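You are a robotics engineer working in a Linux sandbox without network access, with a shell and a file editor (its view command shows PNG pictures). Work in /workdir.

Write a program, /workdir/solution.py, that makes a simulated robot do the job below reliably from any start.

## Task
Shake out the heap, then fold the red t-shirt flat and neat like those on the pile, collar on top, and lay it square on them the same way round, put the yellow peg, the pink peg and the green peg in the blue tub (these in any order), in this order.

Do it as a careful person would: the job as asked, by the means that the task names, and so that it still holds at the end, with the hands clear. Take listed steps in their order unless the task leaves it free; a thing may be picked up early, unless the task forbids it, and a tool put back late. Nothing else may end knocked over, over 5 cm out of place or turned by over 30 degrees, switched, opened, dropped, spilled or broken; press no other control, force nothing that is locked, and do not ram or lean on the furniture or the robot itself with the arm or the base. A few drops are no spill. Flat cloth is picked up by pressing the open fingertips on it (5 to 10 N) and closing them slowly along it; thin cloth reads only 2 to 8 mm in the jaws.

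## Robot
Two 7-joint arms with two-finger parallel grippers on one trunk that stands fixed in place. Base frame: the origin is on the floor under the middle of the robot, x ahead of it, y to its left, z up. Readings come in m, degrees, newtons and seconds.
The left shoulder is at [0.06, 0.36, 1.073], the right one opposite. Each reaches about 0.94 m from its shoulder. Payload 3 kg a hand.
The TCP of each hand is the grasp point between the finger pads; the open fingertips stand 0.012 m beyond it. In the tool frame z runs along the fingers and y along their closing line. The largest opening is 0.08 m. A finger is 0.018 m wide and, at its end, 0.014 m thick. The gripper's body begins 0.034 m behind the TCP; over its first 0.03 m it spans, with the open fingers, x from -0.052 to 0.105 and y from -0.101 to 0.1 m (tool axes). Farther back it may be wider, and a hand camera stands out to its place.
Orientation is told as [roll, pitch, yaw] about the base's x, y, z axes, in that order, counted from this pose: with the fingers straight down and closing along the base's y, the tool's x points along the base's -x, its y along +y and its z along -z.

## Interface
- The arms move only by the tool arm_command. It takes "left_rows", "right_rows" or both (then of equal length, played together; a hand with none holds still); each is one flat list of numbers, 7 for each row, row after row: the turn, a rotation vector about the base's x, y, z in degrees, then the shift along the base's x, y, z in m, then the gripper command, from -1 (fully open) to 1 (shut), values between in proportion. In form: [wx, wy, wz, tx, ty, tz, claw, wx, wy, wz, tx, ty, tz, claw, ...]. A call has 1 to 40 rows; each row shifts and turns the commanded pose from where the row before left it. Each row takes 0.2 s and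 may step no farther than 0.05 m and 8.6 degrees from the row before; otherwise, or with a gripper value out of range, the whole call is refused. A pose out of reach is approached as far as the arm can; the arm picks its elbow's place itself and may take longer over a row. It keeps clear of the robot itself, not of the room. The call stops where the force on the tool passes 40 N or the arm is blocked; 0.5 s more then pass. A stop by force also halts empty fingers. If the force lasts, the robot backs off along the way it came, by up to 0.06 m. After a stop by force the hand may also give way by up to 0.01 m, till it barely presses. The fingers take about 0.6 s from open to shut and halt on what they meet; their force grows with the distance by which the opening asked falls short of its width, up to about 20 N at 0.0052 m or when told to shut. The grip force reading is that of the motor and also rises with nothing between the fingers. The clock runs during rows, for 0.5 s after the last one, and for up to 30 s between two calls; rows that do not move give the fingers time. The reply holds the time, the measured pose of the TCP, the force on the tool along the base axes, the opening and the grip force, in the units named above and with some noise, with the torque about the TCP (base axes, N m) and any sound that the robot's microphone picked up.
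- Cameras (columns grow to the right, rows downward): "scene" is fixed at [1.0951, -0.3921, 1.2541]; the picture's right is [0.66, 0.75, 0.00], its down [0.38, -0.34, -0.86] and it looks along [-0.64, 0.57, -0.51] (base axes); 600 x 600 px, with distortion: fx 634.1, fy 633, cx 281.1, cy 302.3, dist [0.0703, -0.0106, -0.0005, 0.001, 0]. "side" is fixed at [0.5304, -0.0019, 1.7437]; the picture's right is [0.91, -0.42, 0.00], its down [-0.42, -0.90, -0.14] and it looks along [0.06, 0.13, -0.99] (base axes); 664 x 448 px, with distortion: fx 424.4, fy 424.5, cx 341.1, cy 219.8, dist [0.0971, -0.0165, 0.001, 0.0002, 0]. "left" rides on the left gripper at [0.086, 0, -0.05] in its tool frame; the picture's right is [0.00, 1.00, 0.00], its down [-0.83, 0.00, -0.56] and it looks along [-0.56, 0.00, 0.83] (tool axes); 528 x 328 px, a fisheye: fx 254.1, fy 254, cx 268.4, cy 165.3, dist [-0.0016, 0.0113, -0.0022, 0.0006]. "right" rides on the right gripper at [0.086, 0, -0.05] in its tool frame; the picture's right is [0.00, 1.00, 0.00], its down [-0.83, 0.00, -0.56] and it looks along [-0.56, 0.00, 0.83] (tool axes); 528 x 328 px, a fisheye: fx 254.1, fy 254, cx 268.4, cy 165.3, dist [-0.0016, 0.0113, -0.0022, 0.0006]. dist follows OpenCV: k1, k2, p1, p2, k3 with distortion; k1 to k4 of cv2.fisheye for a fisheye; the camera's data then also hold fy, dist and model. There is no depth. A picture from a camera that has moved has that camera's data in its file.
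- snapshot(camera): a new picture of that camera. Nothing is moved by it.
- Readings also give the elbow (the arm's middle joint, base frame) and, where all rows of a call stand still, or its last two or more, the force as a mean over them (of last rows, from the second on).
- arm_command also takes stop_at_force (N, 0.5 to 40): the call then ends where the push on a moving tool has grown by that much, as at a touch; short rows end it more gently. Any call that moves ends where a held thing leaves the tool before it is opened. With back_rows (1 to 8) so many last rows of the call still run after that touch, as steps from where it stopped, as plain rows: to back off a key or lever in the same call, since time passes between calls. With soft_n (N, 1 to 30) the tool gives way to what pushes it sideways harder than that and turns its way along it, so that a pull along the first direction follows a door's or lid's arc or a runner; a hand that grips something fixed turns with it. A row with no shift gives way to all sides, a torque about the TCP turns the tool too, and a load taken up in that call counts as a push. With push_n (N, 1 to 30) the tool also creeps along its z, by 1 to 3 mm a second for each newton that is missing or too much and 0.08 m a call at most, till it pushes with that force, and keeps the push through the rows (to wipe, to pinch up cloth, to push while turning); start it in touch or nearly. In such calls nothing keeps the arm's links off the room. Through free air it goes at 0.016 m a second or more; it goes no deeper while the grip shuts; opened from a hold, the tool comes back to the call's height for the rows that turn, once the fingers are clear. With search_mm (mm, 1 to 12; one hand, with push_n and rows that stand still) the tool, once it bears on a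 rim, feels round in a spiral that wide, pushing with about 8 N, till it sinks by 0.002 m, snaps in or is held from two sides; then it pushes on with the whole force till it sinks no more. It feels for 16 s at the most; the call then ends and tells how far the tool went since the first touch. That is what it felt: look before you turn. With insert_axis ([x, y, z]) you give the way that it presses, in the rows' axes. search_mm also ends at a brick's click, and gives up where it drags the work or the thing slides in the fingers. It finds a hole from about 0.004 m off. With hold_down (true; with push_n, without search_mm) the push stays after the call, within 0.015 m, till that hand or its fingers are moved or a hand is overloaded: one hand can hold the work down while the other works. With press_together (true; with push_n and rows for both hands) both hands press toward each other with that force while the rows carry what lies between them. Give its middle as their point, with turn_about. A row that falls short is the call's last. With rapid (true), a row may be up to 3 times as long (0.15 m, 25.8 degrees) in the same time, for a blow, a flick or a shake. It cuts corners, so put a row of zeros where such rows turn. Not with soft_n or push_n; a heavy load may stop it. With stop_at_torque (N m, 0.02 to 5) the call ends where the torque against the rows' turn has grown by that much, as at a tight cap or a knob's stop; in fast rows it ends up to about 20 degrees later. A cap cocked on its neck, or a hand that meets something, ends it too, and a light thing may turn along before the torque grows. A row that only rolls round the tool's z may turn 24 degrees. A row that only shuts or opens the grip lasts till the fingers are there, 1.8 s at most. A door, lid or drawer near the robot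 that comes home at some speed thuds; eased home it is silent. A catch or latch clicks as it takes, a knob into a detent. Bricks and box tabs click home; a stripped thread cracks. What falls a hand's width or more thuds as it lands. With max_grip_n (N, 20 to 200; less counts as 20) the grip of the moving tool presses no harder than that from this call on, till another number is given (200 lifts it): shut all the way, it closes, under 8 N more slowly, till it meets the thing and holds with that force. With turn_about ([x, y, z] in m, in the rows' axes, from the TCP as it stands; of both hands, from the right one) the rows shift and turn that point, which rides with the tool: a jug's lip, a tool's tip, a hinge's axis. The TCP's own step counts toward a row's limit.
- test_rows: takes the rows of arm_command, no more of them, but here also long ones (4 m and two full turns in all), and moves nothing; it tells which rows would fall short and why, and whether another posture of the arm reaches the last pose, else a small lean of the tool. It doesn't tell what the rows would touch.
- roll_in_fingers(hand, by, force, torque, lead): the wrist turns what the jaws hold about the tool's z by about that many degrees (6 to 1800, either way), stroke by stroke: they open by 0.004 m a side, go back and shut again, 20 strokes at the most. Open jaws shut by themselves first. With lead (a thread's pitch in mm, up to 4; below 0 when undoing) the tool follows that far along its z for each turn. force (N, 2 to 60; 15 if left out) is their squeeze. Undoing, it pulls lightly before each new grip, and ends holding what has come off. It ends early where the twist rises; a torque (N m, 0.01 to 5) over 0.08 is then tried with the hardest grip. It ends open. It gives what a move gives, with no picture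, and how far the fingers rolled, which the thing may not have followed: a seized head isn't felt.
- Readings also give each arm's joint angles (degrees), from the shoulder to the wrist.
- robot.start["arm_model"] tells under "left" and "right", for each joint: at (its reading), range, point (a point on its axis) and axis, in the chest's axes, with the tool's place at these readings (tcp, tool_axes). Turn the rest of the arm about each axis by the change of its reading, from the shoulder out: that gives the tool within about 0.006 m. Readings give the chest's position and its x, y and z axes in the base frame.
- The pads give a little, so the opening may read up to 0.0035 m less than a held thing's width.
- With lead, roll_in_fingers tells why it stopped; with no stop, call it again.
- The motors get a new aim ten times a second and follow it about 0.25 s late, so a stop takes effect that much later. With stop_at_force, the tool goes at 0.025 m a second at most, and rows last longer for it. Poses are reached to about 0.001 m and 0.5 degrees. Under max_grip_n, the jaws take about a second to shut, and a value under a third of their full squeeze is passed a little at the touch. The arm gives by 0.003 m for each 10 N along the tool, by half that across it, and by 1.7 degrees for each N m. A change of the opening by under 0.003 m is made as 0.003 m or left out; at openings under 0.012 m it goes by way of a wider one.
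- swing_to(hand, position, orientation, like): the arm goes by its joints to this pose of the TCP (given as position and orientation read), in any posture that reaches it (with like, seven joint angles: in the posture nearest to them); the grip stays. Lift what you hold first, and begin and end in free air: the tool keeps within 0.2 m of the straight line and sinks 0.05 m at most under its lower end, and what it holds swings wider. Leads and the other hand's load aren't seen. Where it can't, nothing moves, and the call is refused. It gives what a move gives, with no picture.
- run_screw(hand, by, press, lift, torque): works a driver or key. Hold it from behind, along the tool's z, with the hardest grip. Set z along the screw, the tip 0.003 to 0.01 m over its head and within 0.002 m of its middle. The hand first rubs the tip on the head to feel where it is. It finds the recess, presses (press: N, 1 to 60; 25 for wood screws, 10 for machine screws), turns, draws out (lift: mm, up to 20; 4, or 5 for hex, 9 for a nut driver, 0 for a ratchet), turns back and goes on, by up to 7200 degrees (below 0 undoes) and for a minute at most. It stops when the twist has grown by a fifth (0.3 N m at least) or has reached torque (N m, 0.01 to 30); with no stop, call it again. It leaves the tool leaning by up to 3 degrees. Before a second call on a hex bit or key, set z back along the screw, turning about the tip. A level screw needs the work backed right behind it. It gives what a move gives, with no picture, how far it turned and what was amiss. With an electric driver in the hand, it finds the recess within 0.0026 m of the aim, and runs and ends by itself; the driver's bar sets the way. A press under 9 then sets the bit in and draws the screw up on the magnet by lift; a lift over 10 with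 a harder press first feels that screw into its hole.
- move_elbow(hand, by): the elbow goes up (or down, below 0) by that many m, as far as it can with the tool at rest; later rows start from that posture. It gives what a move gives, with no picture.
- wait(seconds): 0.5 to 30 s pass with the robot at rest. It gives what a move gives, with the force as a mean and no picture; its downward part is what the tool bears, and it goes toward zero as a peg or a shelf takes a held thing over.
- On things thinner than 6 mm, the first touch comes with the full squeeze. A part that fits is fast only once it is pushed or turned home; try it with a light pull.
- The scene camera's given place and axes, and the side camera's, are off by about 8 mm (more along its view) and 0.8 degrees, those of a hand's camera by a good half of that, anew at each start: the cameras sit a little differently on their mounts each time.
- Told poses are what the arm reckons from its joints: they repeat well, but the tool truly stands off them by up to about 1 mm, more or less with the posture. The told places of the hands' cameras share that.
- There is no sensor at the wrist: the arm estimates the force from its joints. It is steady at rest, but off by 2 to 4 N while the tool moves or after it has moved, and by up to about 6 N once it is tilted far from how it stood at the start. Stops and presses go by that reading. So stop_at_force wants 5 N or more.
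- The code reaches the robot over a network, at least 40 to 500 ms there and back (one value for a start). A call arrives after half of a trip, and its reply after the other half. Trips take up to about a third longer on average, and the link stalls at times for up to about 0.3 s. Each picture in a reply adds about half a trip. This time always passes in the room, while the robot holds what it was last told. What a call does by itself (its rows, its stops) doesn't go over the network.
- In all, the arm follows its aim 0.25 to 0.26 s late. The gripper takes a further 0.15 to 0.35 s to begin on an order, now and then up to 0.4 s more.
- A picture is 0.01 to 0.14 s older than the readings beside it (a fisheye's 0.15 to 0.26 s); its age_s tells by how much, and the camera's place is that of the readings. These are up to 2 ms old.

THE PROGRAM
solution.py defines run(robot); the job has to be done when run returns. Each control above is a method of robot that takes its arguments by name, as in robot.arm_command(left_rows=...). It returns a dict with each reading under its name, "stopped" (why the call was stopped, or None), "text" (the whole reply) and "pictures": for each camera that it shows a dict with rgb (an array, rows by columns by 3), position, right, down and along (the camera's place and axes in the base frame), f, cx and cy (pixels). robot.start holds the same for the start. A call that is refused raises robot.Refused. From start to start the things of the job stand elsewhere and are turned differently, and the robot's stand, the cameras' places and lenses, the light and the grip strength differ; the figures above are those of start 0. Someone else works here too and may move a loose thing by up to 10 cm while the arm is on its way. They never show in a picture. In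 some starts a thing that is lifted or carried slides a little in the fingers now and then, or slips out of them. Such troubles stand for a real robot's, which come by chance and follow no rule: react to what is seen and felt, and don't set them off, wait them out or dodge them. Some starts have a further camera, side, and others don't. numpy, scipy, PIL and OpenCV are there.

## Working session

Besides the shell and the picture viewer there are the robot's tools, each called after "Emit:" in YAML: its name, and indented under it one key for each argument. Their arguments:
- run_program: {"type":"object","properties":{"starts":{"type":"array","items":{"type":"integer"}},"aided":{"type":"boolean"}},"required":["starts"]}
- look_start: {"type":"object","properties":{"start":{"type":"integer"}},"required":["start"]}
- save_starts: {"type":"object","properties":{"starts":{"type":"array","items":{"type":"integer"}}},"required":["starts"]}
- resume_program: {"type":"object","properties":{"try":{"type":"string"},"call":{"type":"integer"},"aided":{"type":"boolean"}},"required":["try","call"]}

Start 0 reads:
time_s: 0.0
left_position: [0.5761, 0.3829, 1.0316]
left_orientation: [0.0, 0.0, 0.0]
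left_force: [0.0, 0.0, 0.0]
left_wrist_torque: [0.0, 0.0, 0.0]
left_finger_gap: 0.08
left_grip_force: 0.0
left_joint angles: [-2.4, -2.7, -0.1, 127.9, 0.0, 54.9, -2.6]
left_elbow: [0.1271, 0.3629, 1.393]
right_position: [0.406, -0.063, 1.0662]
right_orientation: [0.1, -0.1, -0.1]
right_force: [0.0, 0.0, 0.0]
right_wrist_torque: [0.0, 0.0, 0.0]
right_finger_gap: 0.08
right_grip_force: 0.0
right_joint angles: [30.9, -15.6, 9.2, 136.3, 2.9, 59.0, 38.4]
right_elbow: [0.0479, -0.3519, 1.3988]
chest position: [0.0001, -0.0001, 1.0729]
chest axes: [[1.0, 0.0, 0.0], [0.0, 1.0, 0.0], [0.0, 0.0, 1.0]]
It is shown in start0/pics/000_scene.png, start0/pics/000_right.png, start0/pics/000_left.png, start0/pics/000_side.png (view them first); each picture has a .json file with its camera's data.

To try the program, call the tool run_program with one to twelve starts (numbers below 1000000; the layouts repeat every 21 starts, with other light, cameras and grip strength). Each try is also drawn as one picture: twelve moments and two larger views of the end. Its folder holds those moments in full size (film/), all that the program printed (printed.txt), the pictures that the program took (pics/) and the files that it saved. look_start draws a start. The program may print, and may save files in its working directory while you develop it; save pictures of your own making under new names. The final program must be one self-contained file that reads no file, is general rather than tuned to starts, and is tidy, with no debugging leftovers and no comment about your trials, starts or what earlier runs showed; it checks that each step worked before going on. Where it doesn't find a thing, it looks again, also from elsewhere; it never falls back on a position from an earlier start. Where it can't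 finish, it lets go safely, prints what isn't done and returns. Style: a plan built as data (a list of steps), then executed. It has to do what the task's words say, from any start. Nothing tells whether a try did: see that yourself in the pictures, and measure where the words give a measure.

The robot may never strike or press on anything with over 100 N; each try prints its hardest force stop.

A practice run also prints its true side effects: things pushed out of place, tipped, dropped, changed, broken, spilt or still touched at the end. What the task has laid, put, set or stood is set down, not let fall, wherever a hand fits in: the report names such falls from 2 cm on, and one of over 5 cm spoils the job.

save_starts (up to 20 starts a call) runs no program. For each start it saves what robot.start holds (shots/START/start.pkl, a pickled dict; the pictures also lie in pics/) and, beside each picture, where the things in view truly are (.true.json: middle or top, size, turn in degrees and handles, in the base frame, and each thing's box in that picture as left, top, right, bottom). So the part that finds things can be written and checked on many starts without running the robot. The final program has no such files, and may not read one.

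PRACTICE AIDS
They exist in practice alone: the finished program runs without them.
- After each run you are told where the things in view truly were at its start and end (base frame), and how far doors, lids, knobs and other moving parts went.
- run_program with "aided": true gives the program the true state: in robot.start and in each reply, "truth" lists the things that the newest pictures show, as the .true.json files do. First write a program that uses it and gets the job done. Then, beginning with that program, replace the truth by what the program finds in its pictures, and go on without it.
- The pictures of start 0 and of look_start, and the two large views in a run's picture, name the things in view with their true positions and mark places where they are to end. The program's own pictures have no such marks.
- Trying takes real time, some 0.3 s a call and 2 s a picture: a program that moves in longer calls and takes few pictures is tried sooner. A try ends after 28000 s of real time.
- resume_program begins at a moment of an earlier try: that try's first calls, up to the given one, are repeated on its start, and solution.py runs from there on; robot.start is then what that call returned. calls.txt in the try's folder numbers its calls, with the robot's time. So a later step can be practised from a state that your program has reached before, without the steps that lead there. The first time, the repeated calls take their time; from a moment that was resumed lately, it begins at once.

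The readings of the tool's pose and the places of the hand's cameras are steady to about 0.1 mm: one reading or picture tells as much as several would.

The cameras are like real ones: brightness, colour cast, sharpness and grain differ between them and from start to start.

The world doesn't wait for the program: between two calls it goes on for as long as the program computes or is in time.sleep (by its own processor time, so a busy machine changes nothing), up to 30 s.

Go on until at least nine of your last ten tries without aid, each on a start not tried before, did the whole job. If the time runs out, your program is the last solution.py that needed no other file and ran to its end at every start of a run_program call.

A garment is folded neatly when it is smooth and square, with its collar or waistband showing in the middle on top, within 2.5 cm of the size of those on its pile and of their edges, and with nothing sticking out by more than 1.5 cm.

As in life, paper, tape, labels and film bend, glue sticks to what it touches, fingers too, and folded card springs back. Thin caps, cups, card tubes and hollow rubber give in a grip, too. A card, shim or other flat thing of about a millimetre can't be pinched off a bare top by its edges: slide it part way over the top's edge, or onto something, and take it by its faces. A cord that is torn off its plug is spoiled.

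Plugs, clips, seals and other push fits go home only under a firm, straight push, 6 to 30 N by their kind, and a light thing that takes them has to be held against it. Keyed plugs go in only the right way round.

```bash
cd /workdir; ls -laR . | head -50; cat start0/pics/*.json; nproc; free -g; python3 -c "import cv2, scipy, numpy, sys; print(cv2.__version__, scipy.__version__, numpy.__version__, sys.version)"; pip list 2>/dev/null
```

```text
.:
total 16
drwxr-xr-x  4 agent agent 4096 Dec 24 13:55 .
drwxr-xr-x 22 root  root  4096 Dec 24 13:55 ..
drwxr-xr-x  2 agent agent 4096 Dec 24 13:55 pics
drwxr-xr-x  3 agent agent 4096 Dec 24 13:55 start0

./pics:
total 8
drwxr-xr-x 2 agent agent 4096 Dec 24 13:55 .
drwxr-xr-x 4 agent agent 4096 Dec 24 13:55 ..

./start0:
total 12
drwxr-xr-x 3 agent agent 4096 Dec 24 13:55 .
drwxr-xr-x 4 agent agent 4096 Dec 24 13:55 ..
drwxr-xr-x 2 agent agent 4096 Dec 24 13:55 pics

./start0/pics:
total 1336
drwxr-xr-x 2 agent agent   4096 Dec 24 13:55 .
drwxr-xr-x 3 agent agent   4096 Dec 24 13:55 ..
-rw-r--r-- 1 agent agent    273 Jan  1  1970 000_left.json
-rw-r--r-- 1 agent agent 230787 Jan  1  1970 000_left.png
-rw-r--r-- 1 agent agent    270 Jan  1  1970 000_right.json
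-rw-r--r-- 1 agent agent 205772 Jan  1  1970 000_right.png
-rw-r--r-- 1 agent agent    276 Jan  1  1970 000_scene.json
-rw-r--r-- 1 agent agent 488921 Jan  1  1970 000_scene.png
-rw-r--r-- 1 agent agent    276 Jan  1  1970 000_side.json
-rw-r--r-- 1 agent agent 407202 Jan  1  1970 000_side.png
{"position": [0.4907, 0.3824, 1.0833], "right": [0.0017, 1.0, 0.0009], "down": [0.8281, -0.0019, 0.5606], "along": [0.5606, -0.0002, -0.8281], "f": 254.1, "cx": 268.4, "cy": 165.3, "fy": 254.0, "dist": [-0.0016, 0.0113, -0.0022, 0.0006], "model": "fisheye", "age_s": 0.192}{"position": [0.3201, -0.0652, 1.1157], "right": [0.0021, 1.0, 0.0015], "down": [0.8267, -0.0026, 0.5627], "along": [0.5627, 0.0, -0.8267], "f": 254.1, "cx": 268.4, "cy": 165.3, "fy": 254.0, "dist": [-0.0016, 0.0113, -0.0022, 0.0006], "model": "fisheye", "age_s": 0.194}{"position": [1.0951, -0.3921, 1.2541], "right": [0.6633, 0.7484, 0.0], "down": [0.3811, -0.3378, -0.8606], "along": [-0.6441, 0.5708, -0.5092], "f": 634.1, "cx": 281.1, "cy": 302.3, "fy": 633.0, "dist": [0.0703, -0.0106, -0.0005, 0.001, 0], "model": "radial", "age_s": 0.069}{"position": [0.5304, -0.0019, 1.7437], "right": [0.9077, -0.4195, 0.0], "down": [-0.4154, -0.8989, -0.1395], "along": [0.0585, 0.1266, -0.9902], "f": 424.4, "cx": 341.1, "cy": 219.8, "fy": 424.5, "dist": [0.0971, -0.0165, 0.001, 0.0002, 0], "model": "radial", "age_s": 0.066}2
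               total        used        free      shared  buff/cache   available
Mem:               3           0           3           0           0           3
Swap:              0           0           0
4.12.0 1.16.1 2.3.5 3.13.15 (main, Aug  5 2026, 12:25:43) [GCC 15.3.0]
```

View /workdir/start0/pics/000_scene.png

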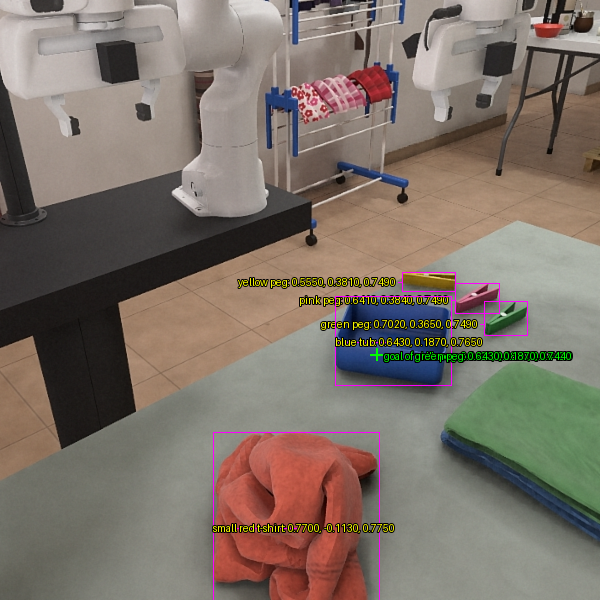

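View /workdir/start0/pics/000_side.png

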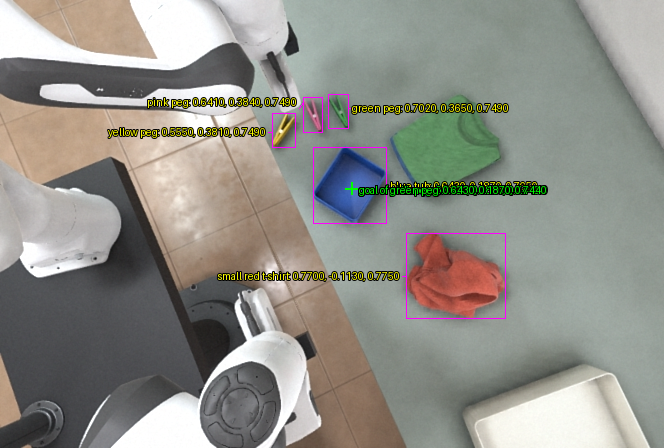

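View /workdir/start0/pics/000_left.png

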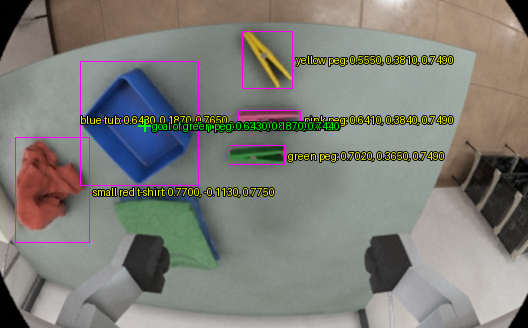

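View /workdir/start0/pics/000_right.png

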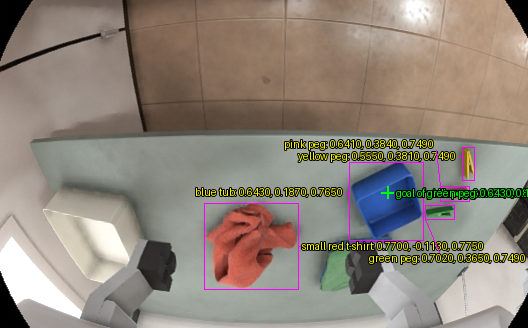

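Emit:
save_starts:
  starts: [0,1,2,3,4,5,6,7,8,9,10,11,12,13,14,15,16,17,18,19]

```text
shots/0: start.pkl, pics/000_scene.true.json, pics/000_right.true.json, pics/000_left.true.json, pics/000_side.true.json
shots/1: start.pkl, pics/000_scene.true.json, pics/000_right.true.json, pics/000_left.true.json, pics/000_side.true.json
shots/2: start.pkl, pics/000_scene.true.json, pics/000_right.true.json, pics/000_left.true.json, pics/000_side.true.json
shots/3: start.pkl, pics/000_scene.true.json, pics/000_right.true.json, pics/000_left.true.json, pics/000_side.true.json
shots/4: start.pkl, pics/000_scene.true.json, pics/000_right.true.json, pics/000_left.true.json, pics/000_side.true.json
shots/5: start.pkl, pics/000_scene.true.json, pics/000_right.true.json, pics/000_left.true.json, pics/000_side.true.json
shots/6: start.pkl, pics/000_scene.true.json, pics/000_right.true.json, pics/000_left.true.json, pics/000_side.true.json
shots/7: start.pkl, pics/000_scene.true.json, pics/000_right.true.json, pics/000_left.true.json, pics/000_side.true.json
shots/8: start.pkl, pics/000_scene.true.json, pics/000_right.true.json, pics/000_left.true.json, pics/000_side.true.json
shots/9: start.pkl, pics/000_scene.true.json, pics/000_right.true.json, pics/000_left.true.json, pics/000_side.true.json
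shots/10: start.pkl, pics/000_scene.true.json, pics/000_right.true.json, pics/000_left.true.json, pics/000_side.true.json
shots/11: start.pkl, pics/000_scene.true.json, pics/000_right.true.json, pics/000_left.true.json, pics/000_side.true.json
shots/12: start.pkl, pics/000_scene.true.json, pics/000_right.true.json, pics/000_left.true.json, pics/000_side.true.json
shots/13: start.pkl, pics/000_scene.true.json, pics/000_right.true.json, pics/000_left.true.json, pics/000_side.true.json
shots/14: start.pkl, pics/000_scene.true.json, pics/000_right.true.json, pics/000_left.true.json, pics/000_side.true.json
shots/15: start.pkl, pics/000_scene.true.json, pics/000_right.true.json, pics/000_left.true.json, pics/000_side.true.json
shots/16: start.pkl, pics/000_scene.true.json, pics/000_right.true.json, pics/000_left.true.json, pics/000_side.true.json
shots/17: start.pkl, pics/000_scene.true.json, pics/000_right.true.json, pics/000_left.true.json, pics/000_side.true.json
shots/18: start.pkl, pics/000_scene.true.json, pics/000_right.true.json, pics/000_left.true.json, pics/000_side.true.json
shots/19: start.pkl, pics/000_scene.true.json, pics/000_right.true.json, pics/000_left.true.json, pics/000_side.true.json
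```

Emit:
save_starts:
  starts: [20,21,22,23,24,25,26,27,28,29,30,31,32,33,34,35,36,37,38,39]

```text
shots/20: start.pkl, pics/000_scene.true.json, pics/000_right.true.json, pics/000_left.true.json, pics/000_side.true.json
shots/21: start.pkl, pics/000_scene.true.json, pics/000_right.true.json, pics/000_left.true.json, pics/000_side.true.json
shots/22: start.pkl, pics/000_scene.true.json, pics/000_right.true.json, pics/000_left.true.json, pics/000_side.true.json
shots/23: start.pkl, pics/000_scene.true.json, pics/000_right.true.json, pics/000_left.true.json, pics/000_side.true.json
shots/24: start.pkl, pics/000_scene.true.json, pics/000_right.true.json, pics/000_left.true.json, pics/000_side.true.json
shots/25: start.pkl, pics/000_scene.true.json, pics/000_right.true.json, pics/000_left.true.json, pics/000_side.true.json
shots/26: start.pkl, pics/000_scene.true.json, pics/000_right.true.json, pics/000_left.true.json, pics/000_side.true.json
shots/27: start.pkl, pics/000_scene.true.json, pics/000_right.true.json, pics/000_left.true.json, pics/000_side.true.json
shots/28: start.pkl, pics/000_scene.true.json, pics/000_right.true.json, pics/000_left.true.json, pics/000_side.true.json
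shots/29: start.pkl, pics/000_scene.true.json, pics/000_right.true.json, pics/000_left.true.json, pics/000_side.true.json
shots/30: start.pkl, pics/000_scene.true.json, pics/000_right.true.json, pics/000_left.true.json, pics/000_side.true.json
shots/31: start.pkl, pics/000_scene.true.json, pics/000_right.true.json, pics/000_left.true.json, pics/000_side.true.json
shots/32: start.pkl, pics/000_scene.true.json, pics/000_right.true.json, pics/000_left.true.json, pics/000_side.true.json
shots/33: start.pkl, pics/000_scene.true.json, pics/000_right.true.json, pics/000_left.true.json, pics/000_side.true.json
shots/34: start.pkl, pics/000_scene.true.json, pics/000_right.true.json, pics/000_left.true.json, pics/000_side.true.json
shots/35: start.pkl, pics/000_scene.true.json, pics/000_right.true.json, pics/000_left.true.json, pics/000_side.true.json
shots/36: start.pkl, pics/000_scene.true.json, pics/000_right.true.json, pics/000_left.true.json, pics/000_side.true.json
shots/37: start.pkl, pics/000_scene.true.json, pics/000_right.true.json, pics/000_left.true.json, pics/000_side.true.json
shots/38: start.pkl, pics/000_scene.true.json, pics/000_right.true.json, pics/000_left.true.json, pics/000_side.true.json
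shots/39: start.pkl, pics/000_scene.true.json, pics/000_right.true.json, pics/000_left.true.json, pics/000_side.true.json
```

```bash
cd /workdir; cat shots/0/pics/000_side.true.json; echo; python3 -c "
import pickle,pprint
s=pickle.load(open('shots/0/start.pkl','rb'))
for k,v in s.items():
    if k=='pictures':
        for c,p in v.items(): print(c,{a:(b if a!='rgb' else b.shape) for a,b in p.items()})
    else: print(k, ':', v)
"
python3 - <<'E'
import json,pickle,glob
for i in range(40):
    s=pickle.load(open(f'/workdir/shots/{i}/start.pkl','rb'))
    print(i,list(s['pictures']), s['left_position'], s['right_position'], s['chest position'])
E
```

```text
{"time_s": 0.0, "things": [{"name": "small red t-shirt", "centre": [0.77, -0.113, 0.775], "corners": [[0.769, -0.206, 0.747], [0.874, -0.122, 0.747], [0.764, 0.007, 0.751], [0.664, -0.084, 0.742]], "top_z": 0.857, "own_corners": [[0.763, -0.157, 0.741], [0.743, -0.107, 0.742], [0.76, 0.003, 0.741], [0.828, -0.153, 0.741]], "lies_open": 0.18, "neck": [0.771, -0.083, 0.796], "box": [406, 233, 505, 318]}, {"name": "yellow peg", "centre": [0.555, 0.381, 0.749], "size": [0.084, 0.023, 0.018], "yaw": -144.0, "tilt": 0, "foot_top_z": [0.74, 0.758], "box": [272, 113, 295, 147]}, {"name": "peg tub", "top": [0.643, 0.187, 0.744], "size": [0.114, 0.134], "yaw": -58.0}, {"name": "pink peg", "centre": [0.641, 0.384, 0.749], "size": [0.084, 0.023, 0.018], "yaw": -94.0, "tilt": 0, "foot_top_z": [0.74, 0.758], "box": [303, 97, 322, 132]}, {"name": "green peg", "centre": [0.702, 0.365, 0.749], "size": [0.084, 0.023, 0.018], "yaw": -90.0, "tilt": 0, "foot_top_z": [0.74, 0.758], "box": [328, 94, 348, 128]}, {"name": "blue tub", "centre": [0.643, 0.187, 0.765], "size": [0.12, 0.14, 0.05], "yaw": -58.0, "tilt": 0, "foot_top_z": [0.74,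 0.79], "box": [313, 147, 386, 223]}]}
stopped : None
text : time_s: 0.0
left_position: [0.5761, 0.3829, 1.0316]
left_orientation: [0.0, 0.0, 0.0]
left_force: [0.0, 0.0, 0.0]
left_wrist_torque: [0.0, 0.0, 0.0]
left_finger_gap: 0.08
left_grip_force: 0.0
left_joint angles: [-2.4, -2.7, -0.1, 127.9, 0.0, 54.9, -2.6]
left_elbow: [0.1271, 0.3629, 1.393]
right_position: [0.406, -0.063, 1.0662]
right_orientation: [0.1, -0.1, -0.1]
right_force: [0.0, 0.0, 0.0]
right_wrist_torque: [0.0, 0.0, 0.0]
right_finger_gap: 0.08
right_grip_force: 0.0
right_joint angles: [30.9, -15.6, 9.2, 136.3, 2.9, 59.0, 38.4]
right_elbow: [0.0479, -0.3519, 1.3988]
chest position: [0.0001, -0.0001, 1.0729]
chest axes: [[1.0, 0.0, 0.0], [0.0, 1.0, 0.0], [0.0, 0.0, 1.0]]
time_s : 0.0
left_position : [0.5761, 0.3829, 1.0316]
left_orientation : [0.0, 0.0, 0.0]
left_force : [0.0, 0.0, 0.0]
left_wrist_torque : [0.0, 0.0, 0.0]
left_finger_gap : 0.08
left_grip_force : 0.0
left_joint angles : [-2.4, -2.7, -0.1, 127.9, 0.0, 54.9, -2.6]
left_elbow : [0.1271, 0.3629, 1.393]
right_position : [0.406, -0.063, 1.0662]
right_orientation : [0.1, -0.1, -0.1]
right_force : [0.0, 0.0, 0.0]
right_wrist_torque : [0.0, 0.0, 0.0]
right_finger_gap : 0.08
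right_grip_force : 0.0
right_joint angles : [30.9, -15.6, 9.2, 136.3, 2.9, 59.0, 38.4]
right_elbow : [0.0479, -0.3519, 1.3988]
chest position : [0.0001, -0.0001, 1.0729]
chest axes : [[1.0, 0.0, 0.0], [0.0, 1.0, 0.0], [0.0, 0.0, 1.0]]
scene {'position': array([ 1.0951, -0.3921,  1.2541]), 'right': array([0.6633, 0.7484, 0.    ]), 'down': array([ 0.3811, -0.3378, -0.8606]), 'along': array([-0.6441,  0.5708, -0.5092]), 'f': 634.1, 'cx': 281.1, 'cy': 302.3, 'fy': 633.0, 'dist': array([ 0.0703, -0.0106, -0.0005,  0.001 ,  0.    ]), 'model': 'radial', 'age_s': 0.069, 'rgb': (600, 600, 3)}
right {'position': array([ 0.3201, -0.0652,  1.1157]), 'right': array([0.0021, 1.    , 0.0015]), 'down': array([ 0.8267, -0.0026,  0.5627]), 'along': array([ 0.5627,  0.    , -0.8267]), 'f': 254.1, 'cx': 268.4, 'cy': 165.3, 'fy': 254.0, 'dist': array([-0.0016,  0.0113, -0.0022,  0.0006]), 'model': 'fisheye', 'age_s': 0.194, 'rgb': (328, 528, 3)}
left {'position': array([0.4907, 0.3824, 1.0833]), 'right': array([1.7e-03, 1.0e+00, 9.0e-04]), 'down': array([ 0.8281, -0.0019,  0.5606]), 'along': array([ 5.606e-01, -2.000e-04, -8.281e-01]), 'f': 254.1, 'cx': 268.4, 'cy': 165.3, 'fy': 254.0, 'dist': array([-0.0016,  0.0113, -0.0022,  0.0006]), 'model': 'fisheye', 'age_s': 0.192, 'rgb': (328, 528, 3)}
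side {'position': array([ 0.5304, -0.0019,  1.7437]), 'right': array([ 0.9077, -0.4195,  0.    ]), 'down': array([-0.4154, -0.8989, -0.1395]), 'along': array([ 0.0585,  0.1266, -0.9902]), 'f': 424.4, 'cx': 341.1, 'cy': 219.8, 'fy': 424.5, 'dist': array([ 0.0971, -0.0165,  0.001 ,  0.0002,  0.    ]), 'model': 'radial', 'age_s': 0.066, 'rgb': (448, 664, 3)}
arm_model : {'left': {'at': [-2.42, -2.74, -0.12, 127.93, -0.04, 54.85, -2.55], 'range': [[-164.0, 164.0], [-99.0, 99.0], [-164.0, 164.0], [6.0, 174.0], [-164.0, 164.0], [-33.0, 179.0], [-209.0, 119.0]], 'point': [[0.06, 0.36, 0.0], [0.06, 0.36, 0.0], [0.0449, 0.3594, 0.3156], [0.1272, 0.363, 0.3196], [0.4882, 0.379, 0.1657], [0.4882, 0.379, 0.1657], [0.5761, 0.3829, 0.0586]], 'axis': [[0.0, 0.0, -1.0], [-0.0422, 0.9991, 0.0], [0.0477, 0.002, -0.9989], [-0.0443, 0.999, -0.0001], [-0.8164, -0.0362, 0.5764], [-0.044, 0.999, 0.0004], [0.0008, -0.0004, 1.0]], 'slides': [False, False, False, False, False, False, False], 'tcp': [0.576, 0.383, -0.0414], 'tool_axes': [[-1.0, 0.0006, 0.0008], [0.0006, 1.0, 0.0004], [-0.0008, 0.0004, -1.0]]}, 'right': {'at': [30.95, -15.59, 9.21, 136.28, 2.85, 59.03, 38.42], 'range': [[-164.0, 164.0], [-99.0, 99.0], [-164.0, 164.0], [6.0, 174.0], [-164.0, 164.0], [-33.0, 179.0], [-209.0, 119.0]], 'point': [[0.06, -0.36, 0.0], [0.06, -0.36, 0.0], [-0.0128, -0.4037, 0.3044], [0.0476, -0.352, 0.3263], [0.3367, -0.118, 0.2001], [0.3367, -0.118, 0.2001], [0.4059, -0.0632, 0.0933]], 'axis': [[0.0, 0.0, 1.0], [-0.5143, 0.8576, 0.0], [-0.2305, -0.1382, 0.9632], [-0.6399, 0.7672, -0.043], [0.6732, 0.5327, -0.5128], [-0.6207, 0.7841, -0.0003], [0.0019, 0.0011, -1.0]], 'slides': [False, False, False, False, False, False, False], 'tcp': [0.4061, -0.0631, -0.0067], 'tool_axes': [[-1.0, 0.001, -0.0019], [0.001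, 1.0, 0.0011], [0.0019, 0.0011, -1.0]]}}
0 ['scene', 'right', 'left', 'side'] [0.5761, 0.3829, 1.0316] [0.406, -0.063, 1.0662] [0.0001, -0.0001, 1.0729]
1 ['scene', 'right', 'left', 'side'] [0.486, 0.3899, 1.0552] [0.5278, 0.0209, 1.0497] [0.0002, -0.0001, 1.0731]
2 ['scene', 'right', 'left', 'side'] [0.4288, 0.3414, 1.0629] [0.5062, -0.1076, 1.0934] [-0.0001, -0.0002, 1.073]
3 ['scene', 'right', 'left', 'side'] [0.4875, 0.4895, 1.0605] [0.6407, 0.0246, 1.0339] [0.0001, -0.0001, 1.0731]
4 ['scene', 'right', 'left', 'side'] [0.4392, 0.4394, 1.0655] [0.5585, -0.0148, 1.0788] [0.0, 0.0001, 1.073]
5 ['scene', 'right', 'left', 'side'] [0.485, 0.4668, 1.0083] [0.625, 0.0006, 1.0711] [0.0, -0.0001, 1.073]
6 ['scene', 'right', 'left', 'side'] [0.4245, 0.3719, 1.021] [0.4829, -0.0412, 1.0261] [0.0, 0.0001, 1.0731]
7 ['scene', 'right', 'left', 'side'] [0.3706, 0.3642, 1.0693] [0.6308, -0.0203, 1.0773] [0.0001, 0.0001, 1.0729]
8 ['scene', 'right', 'left', 'side'] [0.4157, 0.399, 1.0739] [0.6613, -0.0041, 1.0218] [-0.0001, -0.0003, 1.073]
9 ['scene', 'right', 'left', 'side'] [0.4546, 0.5038, 1.0498] [0.3721, -0.3949, 1.0746] [0.0001, 0.0, 1.0729]
10 ['scene', 'right', 'left', 'side'] [0.3491, 0.4162, 1.0919] [0.5493, 0.035, 1.0726] [-0.0002, 0.0001, 1.073]
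11 ['scene', 'right', 'left', 'side'] [0.4853, 0.4005, 1.0416] [0.5738, -0.0345, 1.0562] [0.0001, -0.0001, 1.073]
12 ['scene', 'right', 'left', 'side'] [0.4849, 0.4518, 1.0251] [0.4838, -0.0394, 1.0383] [-0.0001, -0.0, 1.0732]
13 ['scene', 'right', 'left', 'side'] [0.4536, 0.3889, 1.0709] [0.5366, -0.0161, 1.053] [-0.0, -0.0001, 1.0732]
14 ['scene', 'right', 'left', 'side'] [0.4214, 0.3992, 1.1057] [0.4079, -0.0428, 1.1083] [0.0, 0.0001, 1.0728]
15 ['scene', 'right', 'left', 'side'] [0.4512, 0.5157, 1.0723] [0.5663, 0.0258, 1.0187] [-0.0001, -0.0001, 1.0729]
16 ['scene', 'right', 'left', 'side'] [0.5912, -0.0299, 1.0396] [0.429, -0.4474, 1.0419] [-0.0001, 0.0001, 1.073]
17 ['scene', 'right', 'left', 'side'] [0.3917, 0.5003, 1.0168] [0.5468, 0.0313, 1.104] [0.0, 0.0001, 1.073]
18 ['scene', 'right', 'left', 'side'] [0.4086, 0.3401, 1.0812] [0.6612, -0.0364, 1.0052] [-0.0001, 0.0, 1.0729]
19 ['scene', 'right', 'left', 'side'] [0.3628, 0.4465, 1.0849] [0.4828, 0.0438, 1.0318] [0.0001, -0.0, 1.073]
20 ['scene', 'right', 'left', 'side'] [0.3778, 0.374, 1.0238] [0.5677, 0.0037, 1.0156] [0.0, -0.0, 1.073]
21 ['scene', 'right', 'left', 'side'] [0.4053, 0.3293, 1.0479] [0.4828, -0.0467, 1.0195] [0.0, 0.0001, 1.0731]
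22 ['scene', 'right', 'left', 'side'] [0.5244, 0.4493, 1.0747] [0.4836, -0.0399, 1.0204] [0.0002, -0.0001, 1.0729]
23 ['scene', 'right', 'left', 'side'] [0.525, 0.3706, 1.067] [0.482, -0.0626, 1.0293] [0.0, -0.0002, 1.073]
24 ['scene', 'right', 'left', 'side'] [0.4409, 0.3462, 1.1124] [0.634, 0.0133, 1.0753] [0.0, -0.0001, 1.0732]
25 ['scene', 'right', 'left', 'side'] [0.2445, 0.737, 1.0048] [0.669, -0.0235, 1.0635] [-0.0001, -0.0, 1.0729]
26 ['scene', 'right', 'left', 'side'] [0.4777, 0.5097, 1.0952] [0.4086, 0.0381, 1.0834] [0.0001, 0.0, 1.073]
27 ['scene', 'right', 'left', 'side'] [0.4147, 0.3586, 1.0709] [0.5988, -0.0234, 1.0597] [-0.0001, 0.0, 1.073]
28 ['scene', 'right', 'left', 'side'] [0.5113, 0.4755, 1.0724] [0.4083, -0.0391, 1.0849] [0.0, 0.0, 1.0732]
29 ['scene', 'right', 'left', 'side'] [0.4363, 0.5171, 1.1099] [0.4086, 0.0441, 1.0691] [0.0001, 0.0001, 1.0729]
30 ['scene', 'right', 'left', 'side'] [0.485, -0.0139, 1.0652] [0.4857, -0.4769, 1.0858] [0.0001, -0.0, 1.073]
31 ['scene', 'right', 'left', 'side'] [0.5035, 0.4655, 1.0987] [0.4849, 0.0045, 1.0855] [-0.0, -0.0, 1.0729]
32 ['scene', 'right', 'left', 'side'] [0.4856, 0.4208, 1.0465] [0.4806, -0.0668, 1.0232] [-0.0001, 0.0, 1.0728]
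33 ['scene', 'right', 'left', 'side'] [0.438, 0.3486, 1.0765] [0.6786, -0.1181, 1.0809] [-0.0, -0.0001, 1.0731]
34 ['scene', 'right', 'left', 'side'] [0.4607, 0.4223, 1.0305] [0.6721, -0.0183, 1.0303] [-0.0, -0.0001, 1.073]
35 ['scene', 'right', 'left', 'side'] [0.413, 0.3653, 1.0145] [0.4065, -0.0595, 1.0958] [0.0003, 0.0001, 1.073]
36 ['scene', 'right', 'left', 'side'] [0.4235, 0.429, 1.0689] [0.4083, 0.0416, 1.1067] [-0.0, 0.0001, 1.073]
37 ['scene', 'right', 'left', 'side'] [0.5929, 0.0423, 1.1071] [0.443, -0.3634, 1.0324] [0.0, -0.0, 1.0729]
38 ['scene', 'right', 'left', 'side'] [0.459, 0.4381, 1.0509] [0.481, 0.0575, 1.0168] [-0.0002, -0.0002, 1.073]
39 ['scene', 'right', 'left', 'side'] [0.5762, 0.3742, 1.0545] [0.6087, -0.1459, 1.0435] [-0.0001, -0.0001, 1.073]
```

```bash
cd /workdir; mkdir -p dev; python3 - <<'E'
import json,pickle,glob,cv2,numpy as np
for i in range(40):
    s=pickle.load(open(f'/workdir/shots/{i}/start.pkl','rb'))
    th={}
    for c in s['pictures']:
        for t in json.load(open(f'shots/{i}/pics/000_{c}.true.json'))['things']: th[t['name']]=t
    print(i, 'side',s['pictures']['side']['position'],s['pictures']['side']['rgb'].shape, 'scene',s['pictures']['scene']['position'], ' | '.join(f"{n} {t.get('centre')} {t.get('size','') if 'tub' in n else ''}" for n,t in th.items() if 'peg' not in n or 'yellow' in n))
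for name,rng in (('a',range(0,12)),('b',range(12,24))):
  for cam in ('side','scene'):
    ims=[]
    for i in rng:
        s=pickle.load(open(f'/workdir/shots/{i}/start.pkl','rb'))
        im=s['pictures'][cam]['rgb'][...,::-1]
        k=min(500/im.shape[1],400/im.shape[0]); im=cv2.resize(im,None,fx=k,fy=k,interpolation=cv2.INTER_AREA)
        c=np.zeros((400,500,3),np.uint8); c[:im.shape[0],:im.shape[1]]=im
        cv2.putText(c,str(i),(5,25),0,0.9,(0,255,255),2); ims.append(c)
    cv2.imwrite(f'dev/m_{cam}_{name}.jpg',np.vstack([np.hstack(ims[r*4:r*4+4]) for r in range(3)]))
E
```

```text
0 side [ 0.5304 -0.0019  1.7437] (448, 664, 3) scene [ 1.0951 -0.3921  1.2541] small red t-shirt [0.77, -0.113, 0.775]  | yellow peg [0.555, 0.381, 0.749]  | blue tub [0.643, 0.187, 0.765] [0.12, 0.14, 0.05]
1 side [ 0.8078 -0.0314  1.6977] (448, 664, 3) scene [1.0578 0.8063 1.1225] small red t-shirt [0.773, -0.041, 0.772]  | yellow peg [0.574, 0.437, 0.749]  | blue tub [0.632, 0.259, 0.765] [0.12, 0.14, 0.05]
2 side [0.7081 0.3496 1.7012] (448, 664, 3) scene [1.1836 0.5884 1.1779] small red t-shirt [0.767, -0.11, 0.772]  | yellow peg [0.584, 0.412, 0.749]  | blue tub [0.608, 0.218, 0.765] [0.12, 0.14, 0.05]
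3 side [ 0.6525 -0.0831  1.7294] (448, 664, 3) scene [0.6334 0.9508 1.2449] small red t-shirt [0.77, -0.063, 0.775]  | yellow peg [0.561, 0.465, 0.749]  | blue tub [0.635, 0.287, 0.765] [0.12, 0.14, 0.05] | folded green t-shirt [0.889, 0.269, 0.771]  | folded blue t-shirt [0.89, 0.266, 0.75] 
4 side [ 0.5602 -0.0169  1.7308] (448, 664, 3) scene [1.0131 0.843  1.1074] small red t-shirt [0.773, -0.041, 0.772]  | yellow peg [0.564, 0.46, 0.749]  | blue tub [0.62, 0.277, 0.765] [0.12, 0.14, 0.05]
5 side [0.8164 0.1717 1.7096] (448, 664, 3) scene [ 1.1121 -0.3507  1.1396] small red t-shirt [0.767, -0.009, 0.772]  | yellow peg [0.57, 0.5, 0.749]  | blue tub [0.624, 0.276, 0.765] [0.12, 0.14, 0.05]
6 side [0.8259 0.1791 1.7115] (448, 664, 3) scene [1.0264 0.7528 1.201 ] small red t-shirt [0.767, -0.109, 0.772]  | yellow peg [0.555, 0.422, 0.749]  | blue tub [0.606, 0.209, 0.765] [0.12, 0.14, 0.05]
7 side [ 0.5796 -0.1006  1.7086] (448, 664, 3) scene [1.0456 0.8126 1.1448] small red t-shirt [0.77, -0.037, 0.775]  | yellow peg [0.584, 0.42, 0.749]  | blue tub [0.641, 0.296, 0.765] [0.12, 0.14, 0.05]
8 side [0.5853 0.137  1.7893] (448, 664, 3) scene [1.1523 1.2214 1.2234] small red t-shirt [0.77, -0.013, 0.775]  | yellow peg [0.57, 0.49, 0.749]  | blue tub [0.626, 0.324, 0.765] [0.12, 0.14, 0.05]
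9 side [ 0.2961 -0.2222  1.9203] (448, 664, 3) scene [1.3447 0.2419 1.325 ] small red t-shirt [0.536, -0.549, 0.772]  | yellow peg [0.719, -0.091, 0.749] 
10 side [0.6802 0.4395 1.7064] (448, 664, 3) scene [0.1726 0.8962 1.157 ] small red t-shirt [0.773, 0.009, 0.772]  | yellow peg [0.57, 0.49, 0.749]  | blue tub [0.642, 0.324, 0.765] [0.12, 0.14, 0.05]
11 side [0.8336 0.2317 1.7079] (448, 664, 3) scene [ 1.1867 -0.2925  1.2254] small red t-shirt [0.77, -0.113, 0.775]  | yellow peg [0.547, 0.441, 0.749]  | blue tub [0.607, 0.237, 0.765] [0.12, 0.14, 0.05]
12 side [0.5647 0.2457 1.765 ] (448, 664, 3) scene [1.1953 1.0312 1.3683] small red t-shirt [0.767, -0.11, 0.772]  | yellow peg [0.57, 0.39, 0.749]  | blue tub [0.605, 0.229, 0.765] [0.12, 0.14, 0.05]
13 side [0.6565 0.4671 1.6991] (448, 664, 3) scene [0.9291 0.8965 1.156 ] small red t-shirt [0.77, -0.013, 0.775]  | yellow peg [0.577, 0.486, 0.749]  | blue tub [0.611, 0.286, 0.765] [0.12, 0.14, 0.05]
14 side [0.6017 0.06   1.757 ] (448, 664, 3) scene [1.076  0.7074 1.2111] small red t-shirt [0.77, -0.113, 0.775]  | yellow peg [0.563, 0.424, 0.749]  | blue tub [0.633, 0.235, 0.765] [0.12, 0.14, 0.05]
15 side [0.8536 0.3485 1.6931] (448, 664, 3) scene [0.0027 0.8349 1.1412] small red t-shirt [0.773, 0.059, 0.772]  | yellow peg [0.55, 0.538, 0.749]  | blue tub [0.621, 0.331, 0.765] [0.12, 0.14, 0.05]
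16 side [ 0.4943 -0.474   1.72  ] (448, 664, 3) scene [ 1.3387 -0.335   1.0874] small red t-shirt [0.536, -0.549, 0.772]  | yellow peg [0.744, -0.042, 0.749]  | blue tub [0.661, -0.197, 0.765] [0.12, 0.14, 0.05]
17 side [0.4702 0.0188 1.7511] (448, 664, 3) scene [0.8518 0.9643 1.1839] small red t-shirt [0.77, -0.013, 0.775]  | yellow peg [0.572, 0.502, 0.749]  | blue tub [0.62, 0.369, 0.765] [0.12, 0.14, 0.05]
18 side [ 7.752e-01 -1.400e-03  1.711e+00] (448, 664, 3) scene [0.8045 0.8311 1.2647] small red t-shirt [0.77, -0.113, 0.775]  | yellow peg [0.552, 0.372, 0.749]  | blue tub [0.616, 0.187, 0.765] [0.12, 0.14, 0.05]
19 side [0.7026 0.1879 2.1002] (448, 664, 3) scene [0.1535 0.8935 1.1674] small red t-shirt [0.767, -0.01, 0.772]  | yellow peg [0.58, 0.504, 0.749]  | blue tub [0.645, 0.342, 0.765] [0.12, 0.14, 0.05]
20 side [0.6269 0.0996 1.7579] (448, 664, 3) scene [1.06   0.7904 1.0804] small red t-shirt [0.77, -0.087, 0.775]  | yellow peg [0.552, 0.438, 0.749]  | blue tub [0.609, 0.218, 0.765] [0.12, 0.14, 0.05] | folded green t-shirt [0.851, 0.238, 0.771] 
21 side [0.6645 0.1349 1.7434] (448, 664, 3) scene [ 1.0614 -0.4373  1.235 ] small red t-shirt [0.77, -0.113, 0.775]  | yellow peg [0.555, 0.381, 0.749]  | blue tub [0.643, 0.187, 0.765] [0.12, 0.14, 0.05]
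22 side [ 0.6241 -0.1258  1.7047] (448, 664, 3) scene [1.0936 1.124  1.3784] small red t-shirt [0.773, -0.041, 0.772]  | yellow peg [0.574, 0.437, 0.749]  | blue tub [0.632, 0.26, 0.765] [0.12, 0.14, 0.05]
23 side [0.8182 0.0327 1.695 ] (448, 664, 3) scene [0.5985 0.9264 1.1062] small red t-shirt [0.767, -0.11, 0.772]  | yellow peg [0.584, 0.412, 0.749]  | blue tub [0.608, 0.218, 0.765] [0.12, 0.14, 0.05]
24 side [0.7574 0.0544 1.7412] (448, 664, 3) scene [0.1142 0.8821 1.0616] small red t-shirt [0.77, -0.063, 0.775]  | yellow peg [0.561, 0.465, 0.749]  | blue tub [0.635, 0.287, 0.765] [0.12, 0.14, 0.05]
25 side [0.6027 0.4257 1.877 ] (448, 664, 3) scene [0.281  1.4876 1.4245] small red t-shirt [0.773, -0.041, 0.772]  | yellow peg [0.564, 0.46, 0.749]  | blue tub [0.619, 0.277, 0.765] [0.12, 0.14, 0.05]
26 side [0.8138 0.2612 1.7103] (448, 664, 3) scene [ 1.1276 -0.2736  1.2594] small red t-shirt [0.767, -0.009, 0.772]  | yellow peg [0.57, 0.5, 0.749]  | blue tub [0.624, 0.276, 0.765] [0.12, 0.14, 0.05]
27 side [ 0.6501 -0.064   1.7314] (448, 664, 3) scene [0.2187 0.8699 1.1396] small red t-shirt [0.767, -0.109, 0.772]  | yellow peg [0.555, 0.422, 0.749]  | blue tub [0.606, 0.209, 0.765] [0.12, 0.14, 0.05]
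28 side [0.723  0.2842 1.7353] (448, 664, 3) scene [0.6856 0.9855 1.0517] small red t-shirt [0.77, -0.037, 0.775]  | yellow peg [0.584, 0.42, 0.749]  | blue tub [0.641, 0.296, 0.765] [0.12, 0.14, 0.05]
29 side [0.6065 0.3801 1.7745] (448, 664, 3) scene [0.303  1.0089 1.1218] small red t-shirt [0.77, -0.013, 0.775]  | yellow peg [0.57, 0.49, 0.749]  | blue tub [0.626, 0.324, 0.765] [0.12, 0.14, 0.05]
30 side [ 0.7076 -0.3032  2.0802] (448, 664, 3) scene [0.8235 0.5    1.0596] small red t-shirt [0.536, -0.549, 0.772]  | yellow peg [0.719, -0.091, 0.749]  | blue tub [0.666, -0.24, 0.765] [0.12, 0.14, 0.05]
31 side [0.6313 0.0723 1.7311] (448, 664, 3) scene [0.845  0.9382 1.1759] small red t-shirt [0.773, 0.009, 0.772]  | yellow peg [0.57, 0.49, 0.749]  | blue tub [0.642, 0.324, 0.765] [0.12, 0.14, 0.05]
32 side [0.7831 0.077  1.7274] (448, 664, 3) scene [ 1.1606 -0.3299  1.2239] small red t-shirt [0.77, -0.113, 0.775]  | yellow peg [0.547, 0.441, 0.749]  | blue tub [0.607, 0.237, 0.765] [0.12, 0.14, 0.05]
33 side [0.7328 0.2762 1.7414] (448, 664, 3) scene [0.6394 0.9442 1.1226] small red t-shirt [0.767, -0.109, 0.772]  | yellow peg [0.57, 0.39, 0.749]  | blue tub [0.605, 0.23, 0.765] [0.12, 0.14, 0.05]
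34 side [0.6757 0.2742 1.7368] (448, 664, 3) scene [ 1.1549 -0.251   1.2467] small red t-shirt [0.77, -0.013, 0.775]  | yellow peg [0.577, 0.486, 0.749]  | blue tub [0.611, 0.286, 0.765] [0.12, 0.14, 0.05]
35 side [0.7629 0.3221 1.7111] (448, 664, 3) scene [ 1.0802 -0.4407  1.2017] small red t-shirt [0.77, -0.113, 0.775]  | yellow peg [0.563, 0.424, 0.749]  | blue tub [0.633, 0.235, 0.765] [0.12, 0.14, 0.05]
36 side [0.5508 0.0502 1.7295] (448, 664, 3) scene [-0.1117  0.7195  1.0902] small red t-shirt [0.773, 0.059, 0.772]  | yellow peg [0.55, 0.538, 0.749]  | blue tub [0.621, 0.331, 0.765] [0.12, 0.14, 0.05]
37 side [ 0.4268 -0.5208  1.6978] (448, 664, 3) scene [0.8593 0.504  1.0652] small red t-shirt [0.536, -0.549, 0.772]  | yellow peg [0.744, -0.042, 0.749]  | blue tub [0.661, -0.197, 0.765] [0.12, 0.14, 0.05]
38 side [ 0.6482 -0.0371  1.7356] (448, 664, 3) scene [1.0457 0.8803 1.108 ] small red t-shirt [0.77, -0.013, 0.775]  | yellow peg [0.572, 0.502, 0.749]  | blue tub [0.62, 0.37, 0.765] [0.12, 0.14, 0.05]
39 side [ 0.6503 -0.1148  1.7116] (448, 664, 3) scene [-0.1986  0.9097  1.3956] small red t-shirt [0.77, -0.113, 0.775]  | yellow peg [0.552, 0.373, 0.749]  | blue tub [0.616, 0.188, 0.765] [0.12, 0.14, 0.05] | folded green t-shirt [0.887, 0.281, 0.771]  | folded blue t-shirt [0.888, 0.276, 0.75]  | washing basket [0.733, -0.472, 0.785] 
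```

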